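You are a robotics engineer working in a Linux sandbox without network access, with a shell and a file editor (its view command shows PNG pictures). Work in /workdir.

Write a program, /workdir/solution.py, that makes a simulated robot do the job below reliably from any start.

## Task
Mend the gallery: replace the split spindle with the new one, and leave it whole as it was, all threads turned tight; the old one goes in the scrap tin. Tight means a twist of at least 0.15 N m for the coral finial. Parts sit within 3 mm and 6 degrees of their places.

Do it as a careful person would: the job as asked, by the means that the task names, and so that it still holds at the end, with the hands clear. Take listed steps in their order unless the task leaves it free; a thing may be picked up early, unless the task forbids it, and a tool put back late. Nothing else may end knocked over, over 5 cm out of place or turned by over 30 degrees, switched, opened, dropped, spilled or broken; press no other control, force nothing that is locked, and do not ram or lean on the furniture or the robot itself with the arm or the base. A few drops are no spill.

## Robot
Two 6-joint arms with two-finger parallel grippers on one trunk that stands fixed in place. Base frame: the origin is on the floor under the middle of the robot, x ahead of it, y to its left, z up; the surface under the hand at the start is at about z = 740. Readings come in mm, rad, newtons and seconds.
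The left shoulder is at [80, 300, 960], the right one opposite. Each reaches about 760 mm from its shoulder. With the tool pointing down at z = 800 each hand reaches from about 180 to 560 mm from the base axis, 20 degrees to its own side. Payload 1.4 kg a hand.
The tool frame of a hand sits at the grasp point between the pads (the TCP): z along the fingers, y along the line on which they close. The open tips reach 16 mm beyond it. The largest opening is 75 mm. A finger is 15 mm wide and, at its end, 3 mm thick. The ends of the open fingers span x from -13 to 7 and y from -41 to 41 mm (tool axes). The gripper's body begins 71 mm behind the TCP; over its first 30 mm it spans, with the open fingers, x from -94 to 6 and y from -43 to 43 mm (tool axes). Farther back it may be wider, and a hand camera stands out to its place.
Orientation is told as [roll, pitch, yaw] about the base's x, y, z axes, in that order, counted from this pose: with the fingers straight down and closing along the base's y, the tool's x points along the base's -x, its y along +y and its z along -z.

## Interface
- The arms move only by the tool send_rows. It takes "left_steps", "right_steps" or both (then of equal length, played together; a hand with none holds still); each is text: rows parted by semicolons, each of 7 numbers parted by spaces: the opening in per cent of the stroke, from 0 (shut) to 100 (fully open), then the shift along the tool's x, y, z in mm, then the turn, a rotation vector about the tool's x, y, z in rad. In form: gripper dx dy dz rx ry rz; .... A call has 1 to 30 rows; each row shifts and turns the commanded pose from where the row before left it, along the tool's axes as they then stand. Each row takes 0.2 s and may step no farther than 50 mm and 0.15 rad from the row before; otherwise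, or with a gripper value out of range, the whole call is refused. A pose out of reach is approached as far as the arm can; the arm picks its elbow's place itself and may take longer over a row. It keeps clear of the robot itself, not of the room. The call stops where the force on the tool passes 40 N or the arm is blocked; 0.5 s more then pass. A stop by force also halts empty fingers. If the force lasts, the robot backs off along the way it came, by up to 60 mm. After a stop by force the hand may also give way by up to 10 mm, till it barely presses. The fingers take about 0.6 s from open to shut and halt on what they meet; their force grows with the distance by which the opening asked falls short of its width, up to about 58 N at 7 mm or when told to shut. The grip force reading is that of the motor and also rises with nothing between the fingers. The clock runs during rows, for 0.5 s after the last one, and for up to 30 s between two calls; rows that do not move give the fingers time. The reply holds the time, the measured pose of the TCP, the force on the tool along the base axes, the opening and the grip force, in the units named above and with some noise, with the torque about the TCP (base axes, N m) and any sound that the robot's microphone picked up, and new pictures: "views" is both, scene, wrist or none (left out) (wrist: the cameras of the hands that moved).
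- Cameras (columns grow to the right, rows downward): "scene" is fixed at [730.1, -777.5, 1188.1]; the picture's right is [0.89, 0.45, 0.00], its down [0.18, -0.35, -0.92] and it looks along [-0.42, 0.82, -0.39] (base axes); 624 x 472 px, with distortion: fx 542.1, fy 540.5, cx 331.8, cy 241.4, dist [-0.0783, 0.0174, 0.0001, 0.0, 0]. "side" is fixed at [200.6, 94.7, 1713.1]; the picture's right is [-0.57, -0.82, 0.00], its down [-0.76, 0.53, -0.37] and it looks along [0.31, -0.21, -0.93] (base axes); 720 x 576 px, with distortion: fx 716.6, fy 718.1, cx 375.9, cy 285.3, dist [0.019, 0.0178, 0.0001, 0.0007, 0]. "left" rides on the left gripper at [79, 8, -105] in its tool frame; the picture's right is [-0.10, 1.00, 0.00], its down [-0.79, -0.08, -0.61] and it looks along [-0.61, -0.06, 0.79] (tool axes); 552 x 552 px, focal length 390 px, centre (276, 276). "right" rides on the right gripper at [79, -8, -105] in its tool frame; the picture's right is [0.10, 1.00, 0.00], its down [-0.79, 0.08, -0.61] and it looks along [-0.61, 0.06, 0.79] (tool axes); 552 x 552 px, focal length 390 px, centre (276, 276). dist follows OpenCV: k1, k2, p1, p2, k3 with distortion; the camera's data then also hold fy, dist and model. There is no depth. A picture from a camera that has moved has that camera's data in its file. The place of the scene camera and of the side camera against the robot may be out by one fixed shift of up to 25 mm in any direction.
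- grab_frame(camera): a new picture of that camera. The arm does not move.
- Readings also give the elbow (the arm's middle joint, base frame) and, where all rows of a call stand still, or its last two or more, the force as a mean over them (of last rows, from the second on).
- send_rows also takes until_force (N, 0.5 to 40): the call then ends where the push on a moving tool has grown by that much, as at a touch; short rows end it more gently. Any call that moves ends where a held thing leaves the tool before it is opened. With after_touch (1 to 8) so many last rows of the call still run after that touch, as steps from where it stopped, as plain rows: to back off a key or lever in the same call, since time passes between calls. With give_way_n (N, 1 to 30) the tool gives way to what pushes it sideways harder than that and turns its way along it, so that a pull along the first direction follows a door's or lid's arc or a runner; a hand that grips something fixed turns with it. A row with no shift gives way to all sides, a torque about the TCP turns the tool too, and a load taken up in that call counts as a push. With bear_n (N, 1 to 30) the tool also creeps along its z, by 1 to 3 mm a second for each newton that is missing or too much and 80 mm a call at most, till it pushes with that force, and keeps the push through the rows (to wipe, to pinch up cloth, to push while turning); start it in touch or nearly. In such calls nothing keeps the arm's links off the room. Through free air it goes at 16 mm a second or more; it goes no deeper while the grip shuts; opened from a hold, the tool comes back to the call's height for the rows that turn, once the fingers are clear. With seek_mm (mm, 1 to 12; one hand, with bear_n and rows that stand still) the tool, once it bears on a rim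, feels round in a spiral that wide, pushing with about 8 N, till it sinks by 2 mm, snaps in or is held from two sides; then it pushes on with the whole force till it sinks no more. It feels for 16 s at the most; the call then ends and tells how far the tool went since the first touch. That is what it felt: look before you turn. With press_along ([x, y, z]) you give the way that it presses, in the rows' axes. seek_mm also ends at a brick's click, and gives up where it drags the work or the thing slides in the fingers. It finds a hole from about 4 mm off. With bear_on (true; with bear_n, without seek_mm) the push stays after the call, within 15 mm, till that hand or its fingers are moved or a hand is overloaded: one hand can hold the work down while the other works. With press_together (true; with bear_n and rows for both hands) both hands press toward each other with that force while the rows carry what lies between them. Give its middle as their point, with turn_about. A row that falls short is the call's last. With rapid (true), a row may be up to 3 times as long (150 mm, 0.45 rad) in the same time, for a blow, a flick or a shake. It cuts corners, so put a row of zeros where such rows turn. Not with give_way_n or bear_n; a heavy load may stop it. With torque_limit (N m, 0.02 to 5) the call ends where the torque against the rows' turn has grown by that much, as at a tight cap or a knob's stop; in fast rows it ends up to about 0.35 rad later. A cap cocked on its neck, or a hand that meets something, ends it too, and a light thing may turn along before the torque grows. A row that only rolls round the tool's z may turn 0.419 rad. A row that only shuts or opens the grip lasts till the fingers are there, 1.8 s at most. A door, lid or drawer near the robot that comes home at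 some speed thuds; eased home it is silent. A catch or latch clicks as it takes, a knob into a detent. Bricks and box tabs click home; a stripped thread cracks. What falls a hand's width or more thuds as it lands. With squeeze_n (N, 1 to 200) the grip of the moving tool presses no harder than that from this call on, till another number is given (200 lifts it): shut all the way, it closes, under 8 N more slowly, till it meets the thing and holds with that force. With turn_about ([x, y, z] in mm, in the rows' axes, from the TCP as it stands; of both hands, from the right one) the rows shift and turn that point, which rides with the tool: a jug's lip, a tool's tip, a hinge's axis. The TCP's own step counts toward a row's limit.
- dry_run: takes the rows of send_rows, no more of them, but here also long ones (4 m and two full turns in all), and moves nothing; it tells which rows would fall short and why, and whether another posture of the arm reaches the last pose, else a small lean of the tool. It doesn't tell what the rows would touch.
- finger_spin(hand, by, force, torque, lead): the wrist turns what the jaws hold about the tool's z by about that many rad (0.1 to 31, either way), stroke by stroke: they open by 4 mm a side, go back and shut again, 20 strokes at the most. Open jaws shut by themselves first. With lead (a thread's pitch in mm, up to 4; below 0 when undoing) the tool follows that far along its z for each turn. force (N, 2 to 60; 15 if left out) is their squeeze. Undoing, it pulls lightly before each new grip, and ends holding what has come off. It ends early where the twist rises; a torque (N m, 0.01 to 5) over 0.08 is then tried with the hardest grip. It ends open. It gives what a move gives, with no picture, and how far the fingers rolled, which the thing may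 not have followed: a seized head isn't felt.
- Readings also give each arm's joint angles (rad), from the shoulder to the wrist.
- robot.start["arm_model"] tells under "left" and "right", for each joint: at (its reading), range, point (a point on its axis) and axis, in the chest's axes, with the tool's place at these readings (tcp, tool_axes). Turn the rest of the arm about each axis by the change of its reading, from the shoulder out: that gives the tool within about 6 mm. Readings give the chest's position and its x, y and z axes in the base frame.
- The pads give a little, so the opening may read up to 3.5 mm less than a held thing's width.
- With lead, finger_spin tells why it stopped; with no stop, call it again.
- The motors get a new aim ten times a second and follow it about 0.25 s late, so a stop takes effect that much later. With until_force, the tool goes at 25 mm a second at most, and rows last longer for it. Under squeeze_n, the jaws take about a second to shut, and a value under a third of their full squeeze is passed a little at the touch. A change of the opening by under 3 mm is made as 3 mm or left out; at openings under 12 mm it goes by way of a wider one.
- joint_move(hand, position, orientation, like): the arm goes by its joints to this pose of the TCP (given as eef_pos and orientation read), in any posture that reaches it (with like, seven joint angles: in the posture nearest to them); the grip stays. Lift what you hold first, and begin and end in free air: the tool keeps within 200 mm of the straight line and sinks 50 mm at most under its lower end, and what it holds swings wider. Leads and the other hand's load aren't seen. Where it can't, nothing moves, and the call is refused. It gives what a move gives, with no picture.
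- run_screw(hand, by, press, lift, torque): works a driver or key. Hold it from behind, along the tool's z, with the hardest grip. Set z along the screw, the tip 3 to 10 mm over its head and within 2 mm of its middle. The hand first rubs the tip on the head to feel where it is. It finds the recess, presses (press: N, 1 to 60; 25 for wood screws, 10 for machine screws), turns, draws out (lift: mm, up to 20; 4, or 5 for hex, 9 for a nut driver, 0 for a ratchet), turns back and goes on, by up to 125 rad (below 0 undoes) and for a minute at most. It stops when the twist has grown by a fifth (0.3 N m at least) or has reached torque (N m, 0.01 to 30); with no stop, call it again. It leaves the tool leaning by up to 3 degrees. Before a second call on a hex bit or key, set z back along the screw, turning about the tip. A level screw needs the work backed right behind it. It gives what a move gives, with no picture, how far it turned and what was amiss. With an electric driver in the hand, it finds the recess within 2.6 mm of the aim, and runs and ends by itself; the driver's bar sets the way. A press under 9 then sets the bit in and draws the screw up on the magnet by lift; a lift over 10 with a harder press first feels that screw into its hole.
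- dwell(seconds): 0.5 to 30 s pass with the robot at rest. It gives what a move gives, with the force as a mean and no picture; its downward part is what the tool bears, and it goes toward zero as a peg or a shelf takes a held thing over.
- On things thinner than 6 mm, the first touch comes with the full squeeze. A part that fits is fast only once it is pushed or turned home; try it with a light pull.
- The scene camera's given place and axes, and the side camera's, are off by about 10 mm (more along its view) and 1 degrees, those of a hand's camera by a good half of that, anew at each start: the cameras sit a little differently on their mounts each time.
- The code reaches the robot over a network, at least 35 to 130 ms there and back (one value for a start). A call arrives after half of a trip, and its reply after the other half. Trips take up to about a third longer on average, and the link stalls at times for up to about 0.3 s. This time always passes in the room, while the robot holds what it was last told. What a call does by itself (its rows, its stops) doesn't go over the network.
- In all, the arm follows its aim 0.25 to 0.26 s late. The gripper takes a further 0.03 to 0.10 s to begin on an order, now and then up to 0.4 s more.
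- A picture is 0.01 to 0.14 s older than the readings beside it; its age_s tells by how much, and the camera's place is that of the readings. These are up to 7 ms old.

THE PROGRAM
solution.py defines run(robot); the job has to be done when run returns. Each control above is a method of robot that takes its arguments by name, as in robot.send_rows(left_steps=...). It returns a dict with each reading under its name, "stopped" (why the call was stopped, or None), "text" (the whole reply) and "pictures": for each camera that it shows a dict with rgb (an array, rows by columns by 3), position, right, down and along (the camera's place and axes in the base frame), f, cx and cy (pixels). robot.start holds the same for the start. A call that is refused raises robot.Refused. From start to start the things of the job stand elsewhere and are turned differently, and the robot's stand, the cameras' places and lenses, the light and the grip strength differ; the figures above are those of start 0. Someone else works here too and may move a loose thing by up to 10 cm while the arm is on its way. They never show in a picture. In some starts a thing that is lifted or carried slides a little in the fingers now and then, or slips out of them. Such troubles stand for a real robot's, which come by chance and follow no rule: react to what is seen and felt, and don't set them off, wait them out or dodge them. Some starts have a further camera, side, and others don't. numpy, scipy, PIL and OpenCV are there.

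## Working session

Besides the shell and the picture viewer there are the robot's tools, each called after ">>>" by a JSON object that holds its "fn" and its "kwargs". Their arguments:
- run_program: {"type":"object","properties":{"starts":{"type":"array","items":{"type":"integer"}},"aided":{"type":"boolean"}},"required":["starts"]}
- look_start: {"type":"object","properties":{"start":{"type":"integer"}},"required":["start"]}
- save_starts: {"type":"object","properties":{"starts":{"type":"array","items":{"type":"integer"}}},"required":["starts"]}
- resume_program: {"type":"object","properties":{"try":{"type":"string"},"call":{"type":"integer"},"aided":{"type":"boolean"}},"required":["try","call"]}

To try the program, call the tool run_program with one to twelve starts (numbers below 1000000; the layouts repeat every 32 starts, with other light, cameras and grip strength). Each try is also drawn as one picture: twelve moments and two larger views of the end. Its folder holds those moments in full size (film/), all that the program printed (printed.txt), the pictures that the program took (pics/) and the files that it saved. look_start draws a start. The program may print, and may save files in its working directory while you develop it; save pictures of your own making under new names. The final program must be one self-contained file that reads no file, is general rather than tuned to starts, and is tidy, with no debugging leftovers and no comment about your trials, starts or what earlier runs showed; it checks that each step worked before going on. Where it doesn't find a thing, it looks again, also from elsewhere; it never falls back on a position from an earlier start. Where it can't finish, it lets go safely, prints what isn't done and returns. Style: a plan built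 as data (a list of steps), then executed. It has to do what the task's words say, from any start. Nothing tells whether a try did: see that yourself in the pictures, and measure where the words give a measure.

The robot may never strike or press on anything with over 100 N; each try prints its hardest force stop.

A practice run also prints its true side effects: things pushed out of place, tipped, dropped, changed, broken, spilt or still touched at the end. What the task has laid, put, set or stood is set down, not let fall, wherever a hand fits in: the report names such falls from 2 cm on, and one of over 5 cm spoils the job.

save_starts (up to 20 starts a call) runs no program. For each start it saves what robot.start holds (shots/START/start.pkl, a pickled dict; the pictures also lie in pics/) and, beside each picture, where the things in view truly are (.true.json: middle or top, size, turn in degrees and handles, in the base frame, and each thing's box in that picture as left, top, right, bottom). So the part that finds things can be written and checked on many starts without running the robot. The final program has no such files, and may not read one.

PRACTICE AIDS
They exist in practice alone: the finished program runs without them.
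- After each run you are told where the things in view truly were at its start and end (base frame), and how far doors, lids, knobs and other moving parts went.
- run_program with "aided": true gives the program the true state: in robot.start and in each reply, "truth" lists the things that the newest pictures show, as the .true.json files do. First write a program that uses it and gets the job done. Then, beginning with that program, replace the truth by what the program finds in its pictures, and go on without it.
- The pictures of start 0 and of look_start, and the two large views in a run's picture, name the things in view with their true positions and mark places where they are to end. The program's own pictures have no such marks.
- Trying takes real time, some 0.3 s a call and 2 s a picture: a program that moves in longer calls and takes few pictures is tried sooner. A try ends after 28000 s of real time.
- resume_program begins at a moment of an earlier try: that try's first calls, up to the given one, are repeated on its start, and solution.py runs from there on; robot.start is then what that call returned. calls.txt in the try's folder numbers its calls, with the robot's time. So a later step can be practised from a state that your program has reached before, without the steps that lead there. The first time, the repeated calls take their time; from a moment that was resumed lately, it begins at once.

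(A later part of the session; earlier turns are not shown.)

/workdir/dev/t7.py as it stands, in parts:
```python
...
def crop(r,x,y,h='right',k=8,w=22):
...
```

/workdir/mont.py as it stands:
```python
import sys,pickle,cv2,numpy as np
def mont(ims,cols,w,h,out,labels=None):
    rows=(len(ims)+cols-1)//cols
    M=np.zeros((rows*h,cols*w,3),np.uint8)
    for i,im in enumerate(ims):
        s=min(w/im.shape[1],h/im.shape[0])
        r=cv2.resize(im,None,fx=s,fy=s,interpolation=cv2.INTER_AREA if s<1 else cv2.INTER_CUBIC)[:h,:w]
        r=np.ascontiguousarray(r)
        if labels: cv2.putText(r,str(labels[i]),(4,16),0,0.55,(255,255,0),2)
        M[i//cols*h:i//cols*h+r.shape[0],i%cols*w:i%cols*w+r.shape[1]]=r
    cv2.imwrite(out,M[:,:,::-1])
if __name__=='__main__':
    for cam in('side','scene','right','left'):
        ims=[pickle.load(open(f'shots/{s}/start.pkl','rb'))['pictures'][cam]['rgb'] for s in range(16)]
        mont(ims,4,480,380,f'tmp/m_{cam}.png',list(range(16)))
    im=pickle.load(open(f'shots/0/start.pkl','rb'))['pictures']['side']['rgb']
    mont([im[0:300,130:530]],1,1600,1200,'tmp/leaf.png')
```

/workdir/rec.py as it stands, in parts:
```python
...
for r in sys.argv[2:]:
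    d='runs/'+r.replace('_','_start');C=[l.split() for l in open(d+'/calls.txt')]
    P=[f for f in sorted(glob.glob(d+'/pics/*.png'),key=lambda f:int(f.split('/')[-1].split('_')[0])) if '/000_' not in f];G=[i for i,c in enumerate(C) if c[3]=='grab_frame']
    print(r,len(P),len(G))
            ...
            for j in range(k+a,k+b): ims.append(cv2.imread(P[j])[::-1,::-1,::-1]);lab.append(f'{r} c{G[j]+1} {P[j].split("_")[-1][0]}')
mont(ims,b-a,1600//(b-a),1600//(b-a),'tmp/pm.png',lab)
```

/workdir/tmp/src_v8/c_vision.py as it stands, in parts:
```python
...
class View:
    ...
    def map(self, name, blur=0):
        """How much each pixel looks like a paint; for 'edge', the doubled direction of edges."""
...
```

>>> {"fn": "run_program", "kwargs": {"starts": [385,387,388,394,395,398,399,400,401,402,404,406], "aided": false}}

```text
start 385: the program ran to its end; ended at 779 s after 381 calls; force stops 0; side effects: none; picture: runs/032_start385/film.png
truly, at the start (base frame, mm): spindle middle [338.0, 239.0, 822.0], turned -45.0 degrees; spindle middle [575.0, -26.0, 796.0], turned -45.0 degrees; spindle middle [402.0, 175.0, 822.0], turned -45.0 degrees; spindle middle [433.0, 144.0, 822.0], turned -45.0 degrees; spindle middle [465.0, 112.0, 822.0], turned -45.0 degrees; gallery rail middle [402.0, 175.0, 859.0], turned -45.0 degrees; oak capping strip middle [402.0, 175.0, 870.0], turned -45.0 degrees; brass collar middle [303.0, 274.0, 878.0], turned -45.0 degrees; brass collar middle [501.0, 76.0, 878.0], turned -45.0 degrees; coral finial middle [303.0, 274.0, 899.0], turned -45.0 degrees; coral finial middle [501.0, 76.0, 899.0], turned -45.0 degrees; split spindle middle [370.0, 207.0, 822.0], turned -45.0 degrees; scrap tray top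 [204.0, 402.0, 756.0], turned -45.0 degrees; gallery leaflet middle [545.0, 358.0, 873.0], turned -47.0 degrees; dresser gallery middle [377.0, 151.0, 822.0], turned -45.0 degrees; repair work board middle [356.0, 129.0, 753.0], turned -45.0 degrees
truly, at the end (base frame, mm): spindle middle [339.0, 240.0, 822.0], turned -45.0 degrees; spindle middle [371.0, 208.0, 822.0], turned -30.0 degrees; spindle middle [402.0, 176.0, 822.0], turned -45.0 degrees; spindle middle [434.0, 144.0, 822.0], turned -45.0 degrees; spindle middle [466.0, 112.0, 822.0], turned -45.0 degrees; gallery rail middle [403.0, 176.0, 859.0], turned -45.0 degrees; oak capping strip middle [402.0, 176.0, 870.0], turned -46.0 degrees; brass collar middle [311.0, 314.0, 755.0], turned 122.0 degrees; brass collar middle [525.0, -45.0, 755.0], turned -26.0 degrees; coral finial middle [290.0, 184.0, 809.0], turned -159.0 degrees; coral finial middle [433.0, -65.0, 769.0], turned -55.0 degrees; split spindle middle [206.0, 399.0, 764.0], turned -105.0 degrees; scrap tray top [204.0, 402.0, 756.0], turned -45.0 degrees; scrap tin middle [204.0, 402.0, 764.0], turned -45.0 degrees; gallery leaflet middle [545.0, 358.0, 873.0], turned -47.0 degrees; dresser gallery middle [378.0, 151.0, 822.0], turned -45.0 degrees
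put on left collar: the left collar will not go down
put on left collar: the hand cannot put the left collar there
put on left collar: the hand cannot put the left collar there
put on left collar: the hand cannot put the left collar there
put on left collar: the hand cannot put the left collar there
put on left collar: the hand cannot put the left collar there
put on left collar: the hand cannot put the left collar there
Not done: put on left collar; screw on left finial; put on right collar; screw on right finial; clear away
put away: the hand cannot put the left collar there
put away: the hand cannot put the left collar there
put away: the hand cannot put the left collar there
put away: the hand cannot put the left collar there
put away: the hand cannot put the left collar there
put away: the hand cannot put the left collar there
put away: the hand cannot put the left collar there

start 387: the program ran to its end; ended at 759 s after 373 calls; force stops 0; side effects: none; picture: runs/032_start387/film.png
truly, at the start (base frame, mm): spindle middle [408.0, 80.0, 822.0], turned -90.0 degrees; spindle middle [388.0, -275.0, 796.0], turned -90.0 degrees; spindle middle [408.0, -10.0, 822.0], turned -90.0 degrees; spindle middle [408.0, -55.0, 822.0], turned -90.0 degrees; spindle middle [408.0, -100.0, 822.0], turned -90.0 degrees; gallery rail middle [408.0, -10.0, 859.0], turned -90.0 degrees; oak capping strip middle [408.0, -10.0, 870.0], turned -90.0 degrees; brass collar middle [408.0, 130.0, 878.0], turned -90.0 degrees; brass collar middle [408.0, -150.0, 878.0], turned -90.0 degrees; coral finial middle [408.0, 130.0, 899.0], turned -90.0 degrees; coral finial middle [408.0, -150.0, 899.0], turned -90.0 degrees; split spindle middle [408.0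, 35.0, 822.0], turned -90.0 degrees; scrap tray top [428.0, 290.0, 756.0], turned -90.0 degrees; scrap tin middle [428.0, 290.0, 764.0], turned -90.0 degrees; paint-spattered t-shirt middle [675.0, 364.0, 780.0], its own corners (two of the hem, then the upper outer ends) [[557.0, 373.0, 742.0], [686.0, 383.0, 741.0], [573.0, 258.0, 741.0], [602.0, 433.0, 741.0]], the middle of its top edge [808.0, 338.0, 746.0], 13% lying open; repair work board middle [343.0, -10.0, 753.0], turned -90.0 degrees
truly, at the end (base frame, mm): spindle middle [410.0, 80.0, 822.0], turned -90.0 degrees; spindle middle [410.0, 34.0, 822.0], turned -61.0 degrees; spindle middle [410.0, -10.0, 822.0], turned -90.0 degrees; spindle middle [410.0, -55.0, 822.0], turned -90.0 degrees; spindle middle [409.0, -100.0, 822.0], turned -90.0 degrees; gallery rail middle [409.0, -11.0, 859.0], turned -90.0 degrees; oak capping strip middle [409.0, -11.0, 870.0], turned -90.0 degrees; brass collar middle [268.0, 103.0, 758.0], turned 53.0 degrees; brass collar middle [259.0, -206.0, 755.0], turned -60.0 degrees; coral finial middle [338.0, 231.0, 769.0], turned -63.0 degrees; coral finial middle [337.0, -250.0, 769.0], turned 179.0 degrees; split spindle middle [433.0, 286.0, 764.0], turned -151.0 degrees; scrap tray top [428.0, 290.0, 756.0], turned -90.0 degrees; scrap tin middle [428.0, 290.0, 764.0], turned -90.0 degrees; corner block middle [445.0, -650.0, 747.0], turned -90.0 degrees
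put on left collar: the left collar will not go down
put on left collar: the hand cannot put the left collar there
put on left collar: the hand cannot put the left collar there
put on left collar: the hand cannot put the left collar there
put on left collar: the hand cannot put the left collar there
put on left collar: the hand cannot put the left collar there
put on left collar: the hand cannot put the left collar there
Not done: put on left collar; screw on left finial; put on right collar; screw on right finial; clear away
put away: the hand cannot put the left collar there
put away: the hand cannot put the left collar there
put away: the hand cannot put the left collar there
put away: the hand cannot put the left collar there
put away: the hand cannot put the left collar there
put away: the hand cannot put the left collar there
put away: the hand cannot put the left collar there

start 388: the program ran to its end; ended at 1108 s after 518 calls; force stops 0; side effects: none; picture: runs/032_start388/film.png
truly, at the start (base frame, mm): spindle middle [373.0, 204.0, 822.0], turned -45.0 degrees; spindle middle [610.0, -62.0, 796.0], turned -45.0 degrees; spindle middle [437.0, 140.0, 822.0], turned -45.0 degrees; spindle middle [469.0, 108.0, 822.0], turned -45.0 degrees; spindle middle [501.0, 76.0, 822.0], turned -45.0 degrees; gallery rail middle [437.0, 140.0, 859.0], turned -45.0 degrees; oak capping strip middle [437.0, 140.0, 870.0], turned -45.0 degrees; brass collar middle [338.0, 239.0, 878.0], turned -45.0 degrees; brass collar middle [536.0, 41.0, 878.0], turned -45.0 degrees; coral finial middle [338.0, 239.0, 899.0], turned -45.0 degrees; coral finial middle [536.0, 41.0, 899.0], turned -45.0 degrees; split spindle middle [405.0, 172.0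, 822.0], turned -45.0 degrees; scrap tray top [239.0, 366.0, 756.0], turned -45.0 degrees; gallery leaflet middle [582.0, 327.0, 873.0], turned -44.0 degrees; scrap tin middle [239.0, 366.0, 764.0], turned -45.0 degrees; dresser gallery middle [412.0, 115.0, 822.0], turned -45.0 degrees
truly, at the end (base frame, mm): spindle middle [374.0, 204.0, 822.0], turned -45.0 degrees; spindle middle [406.0, 172.0, 822.0], turned -30.0 degrees; spindle middle [438.0, 140.0, 822.0], turned -45.0 degrees; spindle middle [469.0, 108.0, 822.0], turned -45.0 degrees; spindle middle [501.0, 76.0, 822.0], turned -45.0 degrees; gallery rail middle [438.0, 140.0, 859.0], turned -45.0 degrees; oak capping strip middle [437.0, 140.0, 870.0], turned -45.0 degrees; brass collar middle [338.0, 240.0, 878.0], turned -48.0 degrees; brass collar middle [536.0, 40.0, 878.0], turned -45.0 degrees; coral finial middle [339.0, 239.0, 899.0], turned -57.0 degrees; coral finial middle [536.0, 41.0, 899.0], turned -140.0 degrees; split spindle middle [236.0, 366.0, 764.0], turned -105.0 degrees; scrap tray top [239.0, 366.0, 756.0], turned -45.0 degrees; scrap tin middle [239.0, 366.0, 764.0], turned -45.0 degrees; paint-spattered t-shirt middle [362.0, 593.0, 780.0], its own corners (two of the hem, then the upper outer ends) [[272.0, 516.0, 742.0], [356.0, 615.0, 741.0], [364.0, 446.0, 741.0], [261.0, 590.0, 741.0]], the middle of its top edge [474.0, 669.0, 746.0], 13% lying open; gallery leaflet middle [582.0, 327.0, 873.0], turned -44.0 degrees
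The gallery is mended.

start 394: the program ran to its end; ended at 1152 s after 532 calls; force stops 0; side effects: none; picture: runs/032_start394/film.png
truly, at the start (base frame, mm): spindle middle [458.0, -20.0, 822.0], turned -90.0 degrees; spindle middle [438.0, -375.0, 796.0], turned -90.0 degrees; spindle middle [458.0, -110.0, 822.0], turned -90.0 degrees; spindle middle [458.0, -155.0, 822.0], turned -90.0 degrees; spindle middle [458.0, -200.0, 822.0], turned -90.0 degrees; gallery rail middle [458.0, -110.0, 859.0], turned -90.0 degrees; oak capping strip middle [458.0, -110.0, 870.0], turned -90.0 degrees; brass collar middle [458.0, 30.0, 878.0], turned -90.0 degrees; brass collar middle [458.0, -250.0, 878.0], turned -90.0 degrees; coral finial middle [458.0, 30.0, 899.0], turned -90.0 degrees; coral finial middle [458.0, -250.0, 899.0], turned -90.0 degrees; split spindle middle [458.0, -65.0, 822.0], turned -90.0 degrees; scrap tray top [478.0, 190.0, 756.0], turned -90.0 degrees; scrap tin middle [478.0, 190.0, 764.0], turned -90.0 degrees; repair work board middle [393.0, -110.0, 753.0], turned -90.0 degrees; dresser gallery middle [423.0, -110.0, 822.0], turned -90.0 degrees
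truly, at the end (base frame, mm): spindle middle [460.0, -20.0, 822.0], turned -90.0 degrees; spindle middle [460.0, -65.0, 822.0], turned -45.0 degrees; spindle middle [460.0, -110.0, 822.0], turned -90.0 degrees; spindle middle [460.0, -155.0, 822.0], turned -90.0 degrees; spindle middle [460.0, -200.0, 822.0], turned -90.0 degrees; gallery rail middle [460.0, -111.0, 859.0], turned -90.0 degrees; oak capping strip middle [459.0, -110.0, 870.0], turned -90.0 degrees; brass collar middle [460.0, 30.0, 878.0], turned -88.0 degrees; brass collar middle [460.0, -250.0, 878.0], turned -139.0 degrees; coral finial middle [460.0, 30.0, 899.0], turned -130.0 degrees; coral finial middle [460.0, -250.0, 899.0], turned -118.0 degrees; split spindle middle [479.0, 182.0, 764.0], turned -16.0 degrees; scrap tray top [478.0, 190.0, 756.0], turned -90.0 degrees; scrap tin middle [478.0, 190.0, 764.0], turned -90.0 degrees; repair work board middle [393.0, -110.0, 753.0], turned -90.0 degrees; dresser gallery middle [425.0, -110.0, 822.0], turned -90.0 degrees
put on right collar: the right collar is not where it should be
The gallery is mended.

start 395: the program ran to its end; ended at 1150 s after 499 calls; force stops 0; side effects: none; picture: runs/032_start395/film.png
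truly, at the start (base frame, mm): spindle middle [458.0, -20.0, 822.0], turned -90.0 degrees; spindle middle [438.0, -375.0, 796.0], turned -90.0 degrees; spindle middle [458.0, -110.0, 822.0], turned -90.0 degrees; spindle middle [458.0, -155.0, 822.0], turned -90.0 degrees; spindle middle [458.0, -200.0, 822.0], turned -90.0 degrees; gallery rail middle [458.0, -110.0, 859.0], turned -90.0 degrees; oak capping strip middle [458.0, -110.0, 870.0], turned -90.0 degrees; brass collar middle [458.0, 30.0, 878.0], turned -90.0 degrees; brass collar middle [458.0, -250.0, 878.0], turned -90.0 degrees; coral finial middle [458.0, 30.0, 899.0], turned -90.0 degrees; coral finial middle [458.0, -250.0, 899.0], turned -90.0 degrees; split spindle middle [458.0, -65.0, 822.0], turned -90.0 degrees; scrap tray top [478.0, 190.0, 756.0], turned -90.0 degrees; scrap tin middle [478.0, 190.0, 764.0], turned -90.0 degrees; repair work board middle [393.0, -110.0, 753.0], turned -90.0 degrees; dresser gallery middle [423.0, -110.0, 822.0], turned -90.0 degrees
truly, at the end (base frame, mm): spindle middle [459.0, -20.0, 822.0], turned -90.0 degrees; spindle middle [460.0, -65.0, 822.0], turned -60.0 degrees; spindle middle [459.0, -110.0, 822.0], turned -90.0 degrees; spindle middle [459.0, -155.0, 822.0], turned -90.0 degrees; spindle middle [460.0, -200.0, 822.0], turned -90.0 degrees; gallery rail middle [459.0, -111.0, 859.0], turned -90.0 degrees; oak capping strip middle [459.0, -111.0, 870.0], turned -90.0 degrees; brass collar middle [460.0, 30.0, 878.0], turned -103.0 degrees; brass collar middle [460.0, -251.0, 878.0], turned -90.0 degrees; coral finial middle [460.0, 30.0, 899.0], turned -17.0 degrees; coral finial middle [460.0, -250.0, 899.0], turned -108.0 degrees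; split spindle middle [477.0, 183.0, 764.0], turned -16.0 degrees; scrap tray top [478.0, 190.0, 756.0], turned -90.0 degrees; scrap tin middle [478.0, 190.0, 764.0], turned -90.0 degrees; repair work board middle [393.0, -110.0, 753.0], turned -90.0 degrees; dresser gallery middle [425.0, -110.0, 822.0], turned -90.0 degrees
The gallery is mended.

start 398: the program ran to its end; ended at 1058 s after 479 calls; force stops 0; side effects: none; picture: runs/032_start398/film.png
truly, at the start (base frame, mm): spindle middle [408.0, -20.0, 822.0], turned -90.0 degrees; spindle middle [388.0, -375.0, 796.0], turned -90.0 degrees; spindle middle [408.0, -110.0, 822.0], turned -90.0 degrees; spindle middle [408.0, -155.0, 822.0], turned -90.0 degrees; spindle middle [408.0, -200.0, 822.0], turned -90.0 degrees; gallery rail middle [408.0, -110.0, 859.0], turned -90.0 degrees; oak capping strip middle [408.0, -110.0, 870.0], turned -90.0 degrees; brass collar middle [408.0, 30.0, 878.0], turned -90.0 degrees; brass collar middle [408.0, -250.0, 878.0], turned -90.0 degrees; coral finial middle [408.0, 30.0, 899.0], turned -90.0 degrees; coral finial middle [408.0, -250.0, 899.0], turned -90.0 degrees; split spindle middle [408.0, -65.0, 822.0], turned -90.0 degrees; scrap tray top [428.0, 190.0, 756.0], turned -90.0 degrees; scrap tin middle [428.0, 190.0, 764.0], turned -90.0 degrees; repair work board middle [343.0, -110.0, 753.0], turned -90.0 degrees; dresser gallery middle [373.0, -110.0, 822.0], turned -90.0 degrees
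truly, at the end (base frame, mm): spindle middle [409.0, -20.0, 822.0], turned -90.0 degrees; spindle middle [409.0, -64.0, 822.0], turned -45.0 degrees; spindle middle [409.0, -110.0, 822.0], turned -90.0 degrees; spindle middle [409.0, -155.0, 822.0], turned -90.0 degrees; spindle middle [409.0, -200.0, 822.0], turned -90.0 degrees; gallery rail middle [408.0, -110.0, 859.0], turned -90.0 degrees; oak capping strip middle [409.0, -110.0, 870.0], turned -90.0 degrees; brass collar middle [410.0, 30.0, 878.0], turned -147.0 degrees; brass collar middle [408.0, -250.0, 878.0], turned -94.0 degrees; coral finial middle [410.0, 30.0, 899.0], turned -152.0 degrees; coral finial middle [409.0, -250.0, 899.0], turned -169.0 degrees; split spindle middle [428.0, 186.0, 764.0], turned -15.0 degrees; scrap tray top [428.0, 190.0, 756.0], turned -90.0 degrees; scrap tin middle [428.0, 190.0, 764.0], turned -90.0 degrees; dresser gallery middle [374.0, -110.0, 822.0], turned -90.0 degrees; repair work board middle [343.0, -110.0, 753.0], turned -90.0 degrees
The gallery is mended.

start 399: the program ran to its end; ended at 1027 s after 464 calls; force stops 0; side effects: none; picture: runs/032_start399/film.png
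truly, at the start (base frame, mm): spindle middle [408.0, 30.0, 822.0], turned -90.0 degrees; spindle middle [388.0, -325.0, 796.0], turned -90.0 degrees; spindle middle [408.0, -60.0, 822.0], turned -90.0 degrees; spindle middle [408.0, -105.0, 822.0], turned -90.0 degrees; spindle middle [408.0, -150.0, 822.0], turned -90.0 degrees; gallery rail middle [408.0, -60.0, 859.0], turned -90.0 degrees; oak capping strip middle [408.0, -60.0, 870.0], turned -90.0 degrees; brass collar middle [408.0, 80.0, 878.0], turned -90.0 degrees; brass collar middle [408.0, -200.0, 878.0], turned -90.0 degrees; coral finial middle [408.0, 80.0, 899.0], turned -90.0 degrees; coral finial middle [408.0, -200.0, 899.0], turned -90.0 degrees; split spindle middle [408.0, -15.0, 822.0], turned -90.0 degrees; scrap tray top [428.0, 240.0, 756.0], turned -90.0 degrees; scrap tin middle [428.0, 240.0, 764.0], turned -90.0 degrees; dresser gallery middle [373.0, -60.0, 822.0], turned -90.0 degrees; repair work board middle [343.0, -60.0, 753.0], turned -90.0 degrees
truly, at the end (base frame, mm): spindle middle [409.0, 30.0, 822.0], turned -90.0 degrees; spindle middle [409.0, -16.0, 822.0], turned -62.0 degrees; spindle middle [409.0, -60.0, 822.0], turned -90.0 degrees; spindle middle [409.0, -105.0, 822.0], turned -90.0 degrees; spindle middle [409.0, -150.0, 822.0], turned -90.0 degrees; gallery rail middle [408.0, -61.0, 859.0], turned -90.0 degrees; oak capping strip middle [409.0, -61.0, 870.0], turned -90.0 degrees; brass collar middle [409.0, 80.0, 878.0], turned -128.0 degrees; brass collar middle [408.0, -200.0, 878.0], turned -76.0 degrees; coral finial middle [409.0, 80.0, 899.0], turned -135.0 degrees; coral finial middle [409.0, -200.0, 899.0], turned 162.0 degrees; split spindle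 middle [429.0, 234.0, 764.0], turned -15.0 degrees; scrap tray top [428.0, 240.0, 756.0], turned -90.0 degrees; scrap tin middle [428.0, 240.0, 764.0], turned -90.0 degrees; repair work board middle [343.0, -60.0, 753.0], turned -90.0 degrees; dresser gallery middle [374.0, -60.0, 822.0], turned -90.0 degrees
put on left collar: the left collar is not where it should be
The gallery is mended.

start 400: the program ran to its end; ended at 1311 s after 597 calls; force stops 0; side effects: none; picture: runs/032_start400/film.png
truly, at the start (base frame, mm): spindle middle [408.0, 30.0, 822.0], turned -90.0 degrees; spindle middle [388.0, -325.0, 796.0], turned -90.0 degrees; spindle middle [408.0, -60.0, 822.0], turned -90.0 degrees; spindle middle [408.0, -105.0, 822.0], turned -90.0 degrees; spindle middle [408.0, -150.0, 822.0], turned -90.0 degrees; gallery rail middle [408.0, -60.0, 859.0], turned -90.0 degrees; oak capping strip middle [408.0, -60.0, 870.0], turned -90.0 degrees; brass collar middle [408.0, 80.0, 878.0], turned -90.0 degrees; brass collar middle [408.0, -200.0, 878.0], turned -90.0 degrees; coral finial middle [408.0, 80.0, 899.0], turned -90.0 degrees; coral finial middle [408.0, -200.0, 899.0], turned -90.0 degrees; split spindle middle [408.0, -15.0, 822.0], turned -90.0 degrees; scrap tray top [428.0, 240.0, 756.0], turned -90.0 degrees; scrap tin middle [428.0, 240.0, 764.0], turned -90.0 degrees; dresser gallery middle [373.0, -60.0, 822.0], turned -90.0 degrees; repair work board middle [343.0, -60.0, 753.0], turned -90.0 degrees
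truly, at the end (base frame, mm): spindle middle [410.0, 30.0, 822.0], turned -91.0 degrees; spindle middle [410.0, -16.0, 822.0], turned -59.0 degrees; spindle middle [409.0, -60.0, 822.0], turned -91.0 degrees; spindle middle [409.0, -105.0, 822.0], turned -91.0 degrees; spindle middle [409.0, -150.0, 822.0], turned -91.0 degrees; gallery rail middle [409.0, -61.0, 859.0], turned -90.0 degrees; oak capping strip middle [410.0, -61.0, 870.0], turned -90.0 degrees; brass collar middle [411.0, 80.0, 878.0], turned -92.0 degrees; brass collar middle [408.0, -201.0, 878.0], turned -77.0 degrees; coral finial middle [411.0, 80.0, 899.0], turned -146.0 degrees; coral finial middle [409.0, -200.0, 899.0], turned 128.0 degrees; split spindle middle [426.0, 234.0, 764.0], turned -15.0 degrees; scrap tray top [428.0, 240.0, 756.0], turned -90.0 degrees; scrap tin middle [428.0, 240.0, 764.0], turned -90.0 degrees; repair work board middle [343.0, -60.0, 753.0], turned -90.0 degrees; dresser gallery middle [375.0, -60.0, 822.0], turned -90.0 degrees
put on rail: stopped in row 6 (right hand): the held thing left the tool; the commanded pose is now the measured one
put on cap: stopped in row 7 (right hand): the held thing left the tool; the commanded pose is now the measured one
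put on cap: stopped in row 7 (right hand): the held thing left the tool; the commanded pose is now the measured one
The gallery is mended.

start 401: the program ran to its end; ended at 1373 s after 640 calls; force stops 0; side effects: none; picture: runs/032_start401/film.png
truly, at the start (base frame, mm): spindle middle [508.0, -70.0, 822.0], turned -90.0 degrees; spindle middle [488.0, -425.0, 796.0], turned -90.0 degrees; spindle middle [508.0, -160.0, 822.0], turned -90.0 degrees; spindle middle [508.0, -205.0, 822.0], turned -90.0 degrees; spindle middle [508.0, -250.0, 822.0], turned -90.0 degrees; gallery rail middle [508.0, -160.0, 859.0], turned -90.0 degrees; oak capping strip middle [508.0, -160.0, 870.0], turned -90.0 degrees; brass collar middle [508.0, -20.0, 878.0], turned -90.0 degrees; brass collar middle [508.0, -300.0, 878.0], turned -90.0 degrees; coral finial middle [508.0, -20.0, 899.0], turned -90.0 degrees; coral finial middle [508.0, -300.0, 899.0], turned -90.0 degrees; split spindle middle [508.0, -115.0, 822.0], turned -90.0 degrees; scrap tray top [528.0, 140.0, 756.0], turned -90.0 degrees; repair work board middle [443.0, -160.0, 753.0], turned -90.0 degrees; dresser gallery middle [473.0, -160.0, 822.0], turned -90.0 degrees; scrap tin middle [528.0, 140.0, 764.0], turned -90.0 degrees
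truly, at the end (base frame, mm): spindle middle [508.0, -70.0, 822.0], turned -90.0 degrees; spindle middle [508.0, -115.0, 822.0], turned -60.0 degrees; spindle middle [508.0, -160.0, 822.0], turned -90.0 degrees; spindle middle [508.0, -205.0, 822.0], turned -90.0 degrees; spindle middle [508.0, -250.0, 822.0], turned -90.0 degrees; gallery rail middle [507.0, -161.0, 859.0], turned -90.0 degrees; oak capping strip middle [507.0, -160.0, 870.0], turned -90.0 degrees; brass collar middle [508.0, -20.0, 878.0], turned -78.0 degrees; brass collar middle [508.0, -300.0, 878.0], turned -90.0 degrees; coral finial middle [508.0, -20.0, 899.0], turned 39.0 degrees; coral finial middle [508.0, -300.0, 899.0], turned 104.0 degrees; split spindle middle [543.0, 155.0, 764.0], turned -45.0 degrees; scrap tray top [528.0, 140.0, 756.0], turned -90.0 degrees; repair work board middle [443.0, -160.0, 753.0], turned -90.0 degrees; dresser gallery middle [473.0, -160.0, 822.0], turned -90.0 degrees
scrap split spindle: the tin is not where it should be
scrap split spindle: the tin is not where it should be
put on left collar: stopped in row 9 (right hand): the held thing left the tool; the commanded pose is now the measured one
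put on left collar: stopped in row 8 (right hand): the held thing left the tool; the commanded pose is now the measured one
The gallery is mended.

start 402: the program ran to its end; ended at 1103 s after 480 calls; force stops 0; side effects: none; picture: runs/032_start402/film.png
truly, at the start (base frame, mm): spindle middle [408.0, -20.0, 822.0], turned -90.0 degrees; spindle middle [388.0, -375.0, 796.0], turned -90.0 degrees; spindle middle [408.0, -110.0, 822.0], turned -90.0 degrees; spindle middle [408.0, -155.0, 822.0], turned -90.0 degrees; spindle middle [408.0, -200.0, 822.0], turned -90.0 degrees; gallery rail middle [408.0, -110.0, 859.0], turned -90.0 degrees; oak capping strip middle [408.0, -110.0, 870.0], turned -90.0 degrees; brass collar middle [408.0, 30.0, 878.0], turned -90.0 degrees; brass collar middle [408.0, -250.0, 878.0], turned -90.0 degrees; coral finial middle [408.0, 30.0, 899.0], turned -90.0 degrees; coral finial middle [408.0, -250.0, 899.0], turned -90.0 degrees; split spindle middle [408.0, -65.0, 822.0], turned -90.0 degrees; scrap tray top [428.0, 190.0, 756.0], turned -90.0 degrees; scrap tin middle [428.0, 190.0, 764.0], turned -90.0 degrees; repair work board middle [343.0, -110.0, 753.0], turned -90.0 degrees; dresser gallery middle [373.0, -110.0, 822.0], turned -90.0 degrees
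truly, at the end (base frame, mm): spindle middle [409.0, -20.0, 822.0], turned -90.0 degrees; spindle middle [409.0, -65.0, 822.0], turned -45.0 degrees; spindle middle [409.0, -110.0, 822.0], turned -90.0 degrees; spindle middle [409.0, -155.0, 822.0], turned -90.0 degrees; spindle middle [409.0, -200.0, 822.0], turned -90.0 degrees; gallery rail middle [409.0, -111.0, 859.0], turned -90.0 degrees; oak capping strip middle [409.0, -111.0, 870.0], turned -90.0 degrees; brass collar middle [409.0, 30.0, 878.0], turned -134.0 degrees; brass collar middle [409.0, -251.0, 878.0], turned -90.0 degrees; coral finial middle [409.0, 30.0, 899.0], turned -121.0 degrees; coral finial middle [410.0, -250.0, 899.0], turned 164.0 degrees; split spindle middle [426.0, 182.0, 764.0], turned -16.0 degrees; scrap tray top [428.0, 190.0, 756.0], turned -90.0 degrees; scrap tin middle [428.0, 190.0, 764.0], turned -90.0 degrees; dresser gallery middle [374.0, -110.0, 822.0], turned -90.0 degrees; repair work board middle [343.0, -110.0, 753.0], turned -90.0 degrees
The gallery is mended.

start 404: the program ran to its end; ended at 1119 s after 496 calls; force stops 0; side effects: none; picture: runs/032_start404/film.png
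truly, at the start (base frame, mm): spindle middle [458.0, -20.0, 822.0], turned -90.0 degrees; spindle middle [438.0, -375.0, 796.0], turned -90.0 degrees; spindle middle [458.0, -110.0, 822.0], turned -90.0 degrees; spindle middle [458.0, -155.0, 822.0], turned -90.0 degrees; spindle middle [458.0, -200.0, 822.0], turned -90.0 degrees; gallery rail middle [458.0, -110.0, 859.0], turned -90.0 degrees; oak capping strip middle [458.0, -110.0, 870.0], turned -90.0 degrees; brass collar middle [458.0, 30.0, 878.0], turned -90.0 degrees; brass collar middle [458.0, -250.0, 878.0], turned -90.0 degrees; coral finial middle [458.0, 30.0, 899.0], turned -90.0 degrees; coral finial middle [458.0, -250.0, 899.0], turned -90.0 degrees; split spindle middle [458.0, -65.0, 822.0], turned -90.0 degrees; scrap tray top [478.0, 190.0, 756.0], turned -90.0 degrees; scrap tin middle [478.0, 190.0, 764.0], turned -90.0 degrees; repair work board middle [393.0, -110.0, 753.0], turned -90.0 degrees; dresser gallery middle [423.0, -110.0, 822.0], turned -90.0 degrees
truly, at the end (base frame, mm): spindle middle [458.0, -20.0, 822.0], turned -90.0 degrees; spindle middle [458.0, -65.0, 822.0], turned -44.0 degrees; spindle middle [458.0, -110.0, 822.0], turned -90.0 degrees; spindle middle [458.0, -155.0, 822.0], turned -90.0 degrees; spindle middle [458.0, -200.0, 822.0], turned -90.0 degrees; gallery rail middle [457.0, -111.0, 859.0], turned -90.0 degrees; oak capping strip middle [458.0, -111.0, 870.0], turned -90.0 degrees; brass collar middle [459.0, 30.0, 878.0], turned -88.0 degrees; brass collar middle [458.0, -251.0, 878.0], turned -90.0 degrees; coral finial middle [458.0, 30.0, 899.0], turned -130.0 degrees; coral finial middle [458.0, -250.0, 899.0], turned 170.0 degrees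; split spindle middle [475.0, 186.0, 764.0], turned -15.0 degrees; scrap tray top [478.0, 190.0, 756.0], turned -90.0 degrees; scrap tin middle [478.0, 190.0, 764.0], turned -90.0 degrees; repair work board middle [393.0, -110.0, 753.0], turned -90.0 degrees; dresser gallery middle [423.0, -110.0, 822.0], turned -90.0 degrees
The gallery is mended.

start 406: the program ran to its end; ended at 1166 s after 540 calls; force stops 0; side effects: none; picture: runs/032_start406/film.png
truly, at the start (base frame, mm): spindle middle [508.0, -70.0, 822.0], turned -90.0 degrees; spindle middle [488.0, -425.0, 796.0], turned -90.0 degrees; spindle middle [508.0, -160.0, 822.0], turned -90.0 degrees; spindle middle [508.0, -205.0, 822.0], turned -90.0 degrees; spindle middle [508.0, -250.0, 822.0], turned -90.0 degrees; gallery rail middle [508.0, -160.0, 859.0], turned -90.0 degrees; oak capping strip middle [508.0, -160.0, 870.0], turned -90.0 degrees; brass collar middle [508.0, -20.0, 878.0], turned -90.0 degrees; brass collar middle [508.0, -300.0, 878.0], turned -90.0 degrees; coral finial middle [508.0, -20.0, 899.0], turned -90.0 degrees; coral finial middle [508.0, -300.0, 899.0], turned -90.0 degrees; split spindle middle [508.0, -115.0, 822.0], turned -90.0 degrees; scrap tray top [528.0, 140.0, 756.0], turned -90.0 degrees; repair work board middle [443.0, -160.0, 753.0], turned -90.0 degrees; dresser gallery middle [473.0, -160.0, 822.0], turned -90.0 degrees; scrap tin middle [528.0, 140.0, 764.0], turned -90.0 degrees
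truly, at the end (base frame, mm): spindle middle [508.0, -69.0, 822.0], turned -89.0 degrees; spindle middle [509.0, -114.0, 822.0], turned -59.0 degrees; spindle middle [509.0, -159.0, 822.0], turned -89.0 degrees; spindle middle [510.0, -204.0, 822.0], turned -89.0 degrees; spindle middle [510.0, -249.0, 822.0], turned -89.0 degrees; gallery rail middle [509.0, -160.0, 859.0], turned -89.0 degrees; oak capping strip middle [508.0, -160.0, 870.0], turned -89.0 degrees; brass collar middle [508.0, -19.0, 878.0], turned -73.0 degrees; brass collar middle [511.0, -299.0, 878.0], turned -90.0 degrees; coral finial middle [508.0, -19.0, 899.0], turned -77.0 degrees; coral finial middle [511.0, -299.0, 899.0], turned -173.0 degrees; split spindle middle [526.0, 137.0, 764.0], turned 1.0 degrees; scrap tray top [528.0, 140.0, 756.0], turned -90.0 degrees; repair work board middle [443.0, -160.0, 753.0], turned -90.0 degrees; dresser gallery middle [474.0, -159.0, 822.0], turned -89.0 degrees
The gallery is mended.
```

```bash
cd /workdir; cat > pc.py <<'E'
"""pc.py RUN_start fromcall tocall cols [crop x0,y0,x1,y1]: pictures of a run without log"""
import sys,glob,cv2
from mont import mont
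r=sys.argv[1];a,b,cols=map(int,sys.argv[2:5]);crop=eval(sys.argv[5]) if len(sys.argv)>5 else None
d='runs/'+r.replace('_','_start');C=[l.split() for l in open(d+'/calls.txt')]
P=[f for f in sorted(glob.glob(d+'/pics/*.png'),key=lambda f:int(f.split('/')[-1].split('_')[0])) if '/000_' not in f];G=[i+1 for i,c in enumerate(C) if c[3]=='grab_frame']
ims=[];lab=[]
for p,g in zip(P,G):
    if a<=g<=b:
        im=cv2.imread(p)[::-1,::-1,::-1]
        if crop: im=im[crop[1]:crop[3],crop[0]:crop[2]]
        ims.append(im);lab.append(f'c{g} {p.split("_")[-1][0]} {C[g-1][1]}s')
mont(ims,cols,1600//cols,1600//cols,'tmp/pm.png',lab)
E
for r in 385 387; do grep dwell runs/032_start$r/calls.txt | cut -d' ' -f1 | tr '\n' ' '; echo; done; sed -n 295,345p runs/032_start385/calls.txt | awk '{printf "%s:%s:%s ", $1,$2,substr($4,1,1)}'; echo;  sed -n 285,345p runs/032_start387/calls.txt | awk '{printf "%s:%s:%s ", $1,$2,substr($4,1,1)}'
```

```text
311 312 315 316 319 320 323 324 327 328 331 332 335 336 339 340 343 344 347 348 351 352 355 356 359 360 363 364 367 368 371 372 375 376 
303 304 307 308 311 312 315 316 319 320 323 324 327 328 331 332 335 336 339 340 343 344 347 348 351 352 355 356 359 360 363 364 367 368 
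295:647.0:s 296:647.0:g 297:650.3:s 298:651.2:s 299:651.3:g 300:654.3:s 301:654.4:g 302:656.7:s 303:656.7:g 304:663.6:s 305:664.6:s 306:664.6:g 307:671.6:s 308:671.6:g 309:678.5:s 310:678.6:g 311:680.0:d 312:681.0:d 313:682.3:s 314:684.6:s 315:685.7:d 316:686.8:d 317:687.5:s 318:689.9:s 319:691.0:d 320:692.1:d 321:692.9:s 322:695.2:s 323:696.3:d 324:697.4:d 325:698.1:s 326:700.5:s 327:701.5:d 328:702.6:d 329:703.4:s 330:705.7:s 331:706.8:d 332:707.8:d 333:708.6:s 334:711.0:s 335:712.0:d 336:713.1:d 337:714.1:s 338:716.4:s 339:717.5:d 340:718.5:d 341:719.5:s 342:721.9:s 343:722.9:d 344:724.0:d 345:724.7:s 
285:622.1:s 286:623.2:s 287:625.0:s 288:625.1:g 289:628.6:s 290:629.6:s 291:629.7:g 292:631.3:s 293:631.4:g 294:633.4:s 295:633.5:g 296:640.4:s 297:641.5:s 298:641.6:g 299:648.0:s 300:648.1:g 301:654.9:s 302:655.0:g 303:656.3:d 304:657.4:d 305:658.6:s 306:661.1:s 307:662.2:d 308:663.3:d 309:664.1:s 310:666.5:s 311:667.6:d 312:668.7:d 313:669.6:s 314:672.0:s 315:673.1:d 316:674.2:d 317:675.0:s 318:677.4:s 319:678.5:d 320:679.6:d 321:680.5:s 322:682.9:s 323:684.0:d 324:685.1:d 325:685.9:s 326:688.4:s 327:689.5:d 328:690.6:d 329:691.5:s 330:694.1:s 331:695.2:d 332:696.4:d 333:697.2:s 334:699.6:s 335:700.7:d 336:701.8:d 337:702.6:s 338:705.0:s 339:706.2:d 340:707.3:d 341:708.3:s 342:710.8:s 343:711.9:d 344:713.0:d 345:713.8:s 
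```

```bash
cd /workdir; python3 pc.py 032_385 286 312 5; cp tmp/pm.png tmp/pm1.png; python3 pc.py 032_387 278 304 5
```

```text
(no output)
```

View /workdir/tmp/pm1.png

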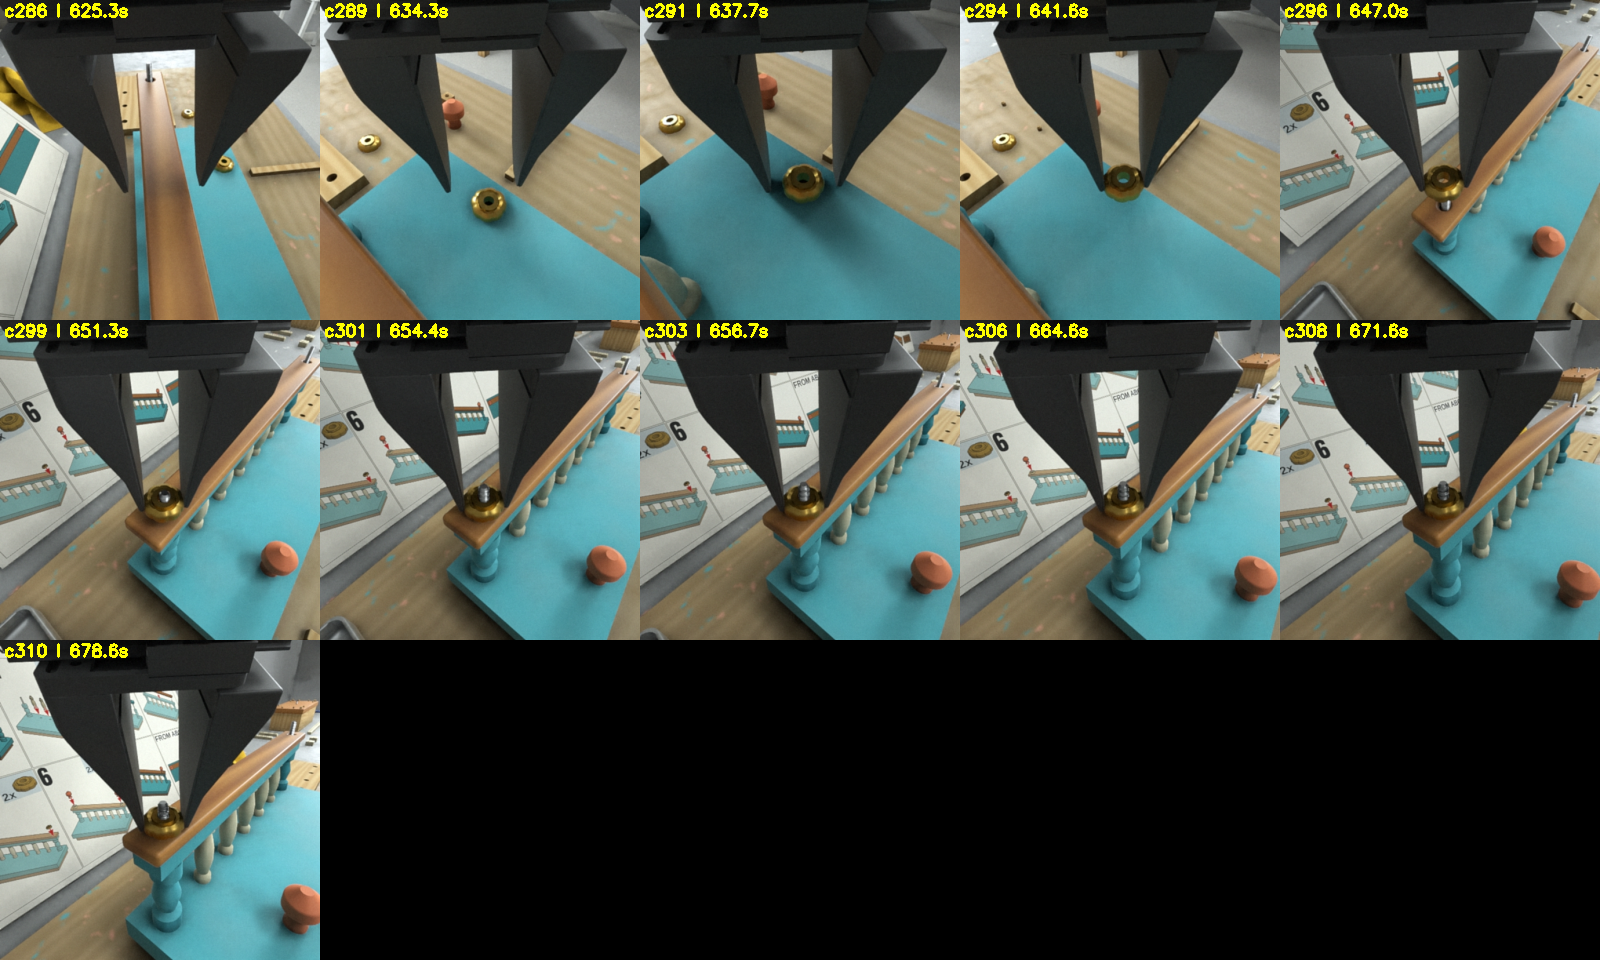

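View /workdir/tmp/pm.png

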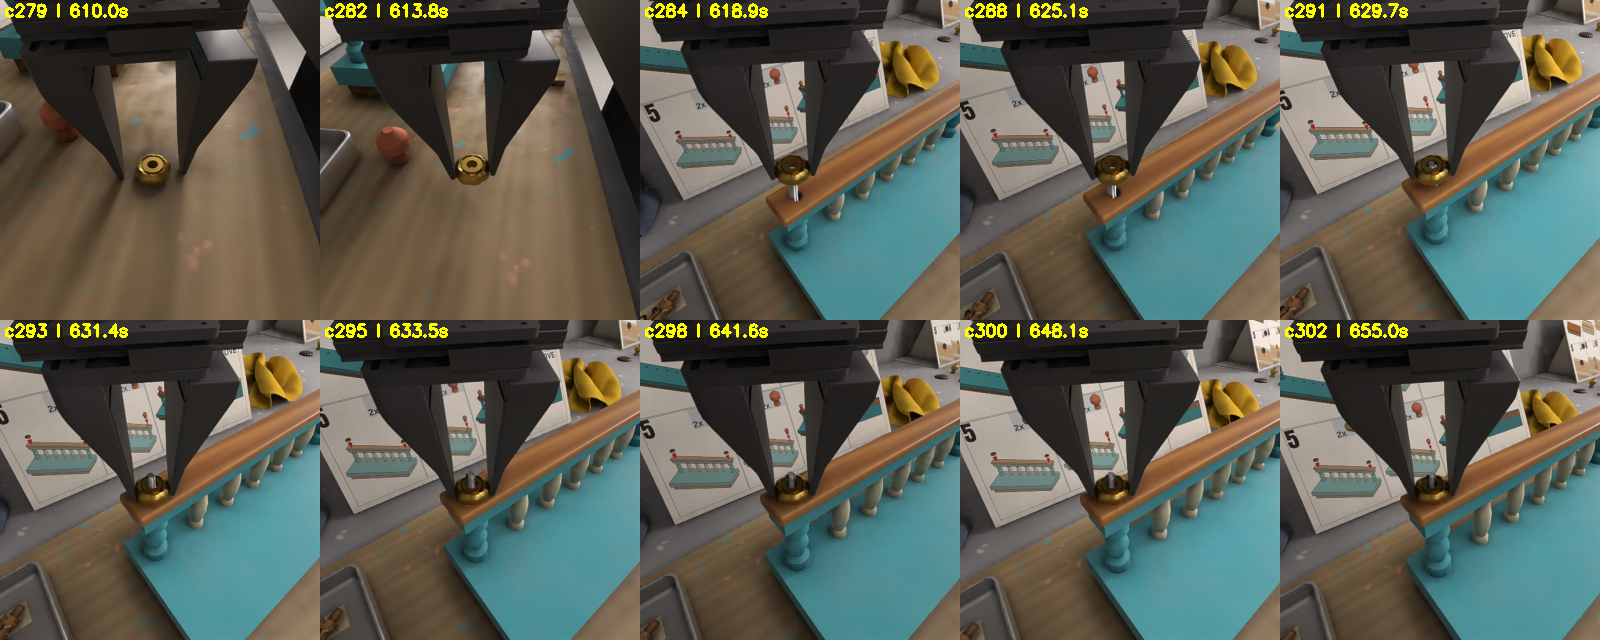

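>>> {"fn": "save_starts", "kwargs": {"starts": [385,387,401]}}

```text
shots/385: start.pkl, pics/000_scene.true.json, pics/000_right.true.json, pics/000_left.true.json, pics/000_side.true.json
shots/387: start.pkl, pics/000_scene.true.json, pics/000_right.true.json, pics/000_left.true.json, pics/000_side.true.json
shots/401: start.pkl, pics/000_scene.true.json, pics/000_right.true.json, pics/000_left.true.json, pics/000_side.true.json
```

```bash
cd /workdir; ls runs/032_start385/pics | head -12; cat $(ls runs/032_start385/pics/*.json | sed -n 60p); echo; cat dev/t15.py; for f in runs/02[1-9]_*/log.txt; do awk '/=====/{c=($0~/put_on.*collar/)} c&&/ press [0-9]/{printf "%s:%.1f ", $(NF-2), $NF}' $f; done
```

```text
000_left.json
000_left.png
000_right.json
000_right.png
000_scene.json
000_scene.png
000_side.json
000_side.png
005_left.json
005_left.png
008_left.json
008_left.png
{"position": [347.7, 244.9, 976.7], "right": [0.8059, 0.5913, 0.0313], "down": [0.4139, -0.6002, 0.6844], "along": [0.4234, -0.5386, -0.7284], "f": 389.9, "cx": 276.0, "cy": 276.0, "age_s": 0.054}
from mock import *
def look(s,view=None,breadth=1):
    if getattr(s,'view',None) is None: s.view=m.View(s.robot.start['pictures'][s.side])
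    S.pic+=1;return True
m.Arm.look=look;m.Arm.picture=lambda s:None;m.Arm.look_at_load=lambda s,w=None:True;m.Arm.still_holds=lambda s:True;m.Arm.take_bearings=lambda s,v,b:look(s)
def sight(s,part,pose,cov,breadth=1):
    f=m.Fit(pose,None,None,[1]*99);f.cov=cov
    if part.name=='new spindle' and pose[0,3]>200 and m.norm(pose[:2,3]-(265,-20))>9: f.share=0
    return f
m.Arm.sight=sight
m.Turning.comes_up=lambda s:s.height>5.6
tk=m.Arm.take_up;pd=m.Arm.put_down
def ht(a):
    P=a.pose;y=P[:3,1];h=np.degrees(np.arctan2(-y[0],y[1]));return f"{h:.0f}/{np.degrees(np.arcsin(-P[2,0])):.0f}/{a.joints_for(P)[1]:.1f}"
def t(s,p,q,g): out.append(f'{p.name.replace(" ","")[:6]}:{s.side[0]} {ht(s)}');tk(s,p,q,g)
def d(s,q): out.append('>'+ht(s)+'@%.0f,%.0f |'%tuple(q[:2,3]));pd(s,q)
m.Arm.take_up=t;m.Arm.put_down=d
def fs(s):
    next(s.views_of([(x,0,68) for x in m.SOCKETS]));s.scene.add('split spindle',m.SPLIT_SPINDLE,s.parts.pop('spindle at -45').home)
m.Job.find_split_spindle=fs
m.log=lambda *a: a[0]=='  turning' and out.append('T%s %.0f %.0f..%.0f'%(a[1][0],*a[2:]))
for s in eval(sys.argv[1]):
    out=[];S.pic=0;x,y,h=LAY[s];m.Job.guess_gallery=lambda self,e,v:m.shift(x,y,752)@m.turn(z=h)
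    r=Fake(pickle.load(open(f'/workdir/shots/{s}/start.pkl','rb')));t0=time.time();j=m.Job(r)
    try:
        for a,*dd in m.PLAN: getattr(j,a)(*dd)
    except m.Trouble as e: print('  TROUBLE',a,dd,e,[x.name for x in traceback.extract_tb(e.__traceback__)])
    print(s,LAY[s],f"sim {r.r['time']:.0f} pics {S.pic} cpu {time.time()-t0:.0f}",*out[:int(sys.argv[2])])
0:0.5 0:2.9 3:3.9 5:4.5 7:5.0 0:1.3 0:0.5 0:2.2 3:3.2 5:3.8 7:4.2 0:1.0 0:-0.6 0:-0.1 0:0.7 0:2.3 3:3.5 5:4.3 7:4.7 0:0.6 0:-0.4 0:2.3 3:3.2 5:3.8 7:2.3 0:0.8 0:-0.8 0:-0.1 0:-0.3 0:0.2 0:1.0 0:0.9 0:-0.1 0:0.4 0:0.1 0:-0.1 0:0.2 0:1.6 0:1.8 0:-0.4 0:-0.5 0:-0.1 0:0.3 0:-0.5 0:0.4 0:-0.0 0:-0.5 0:-0.1 0:-0.1 0:0.8 0:0.6 0:-0.6 0:-0.0 0:1.0 0:0.2 0:-0.1 0:0.3 0:-1.3 0:-0.2 
```

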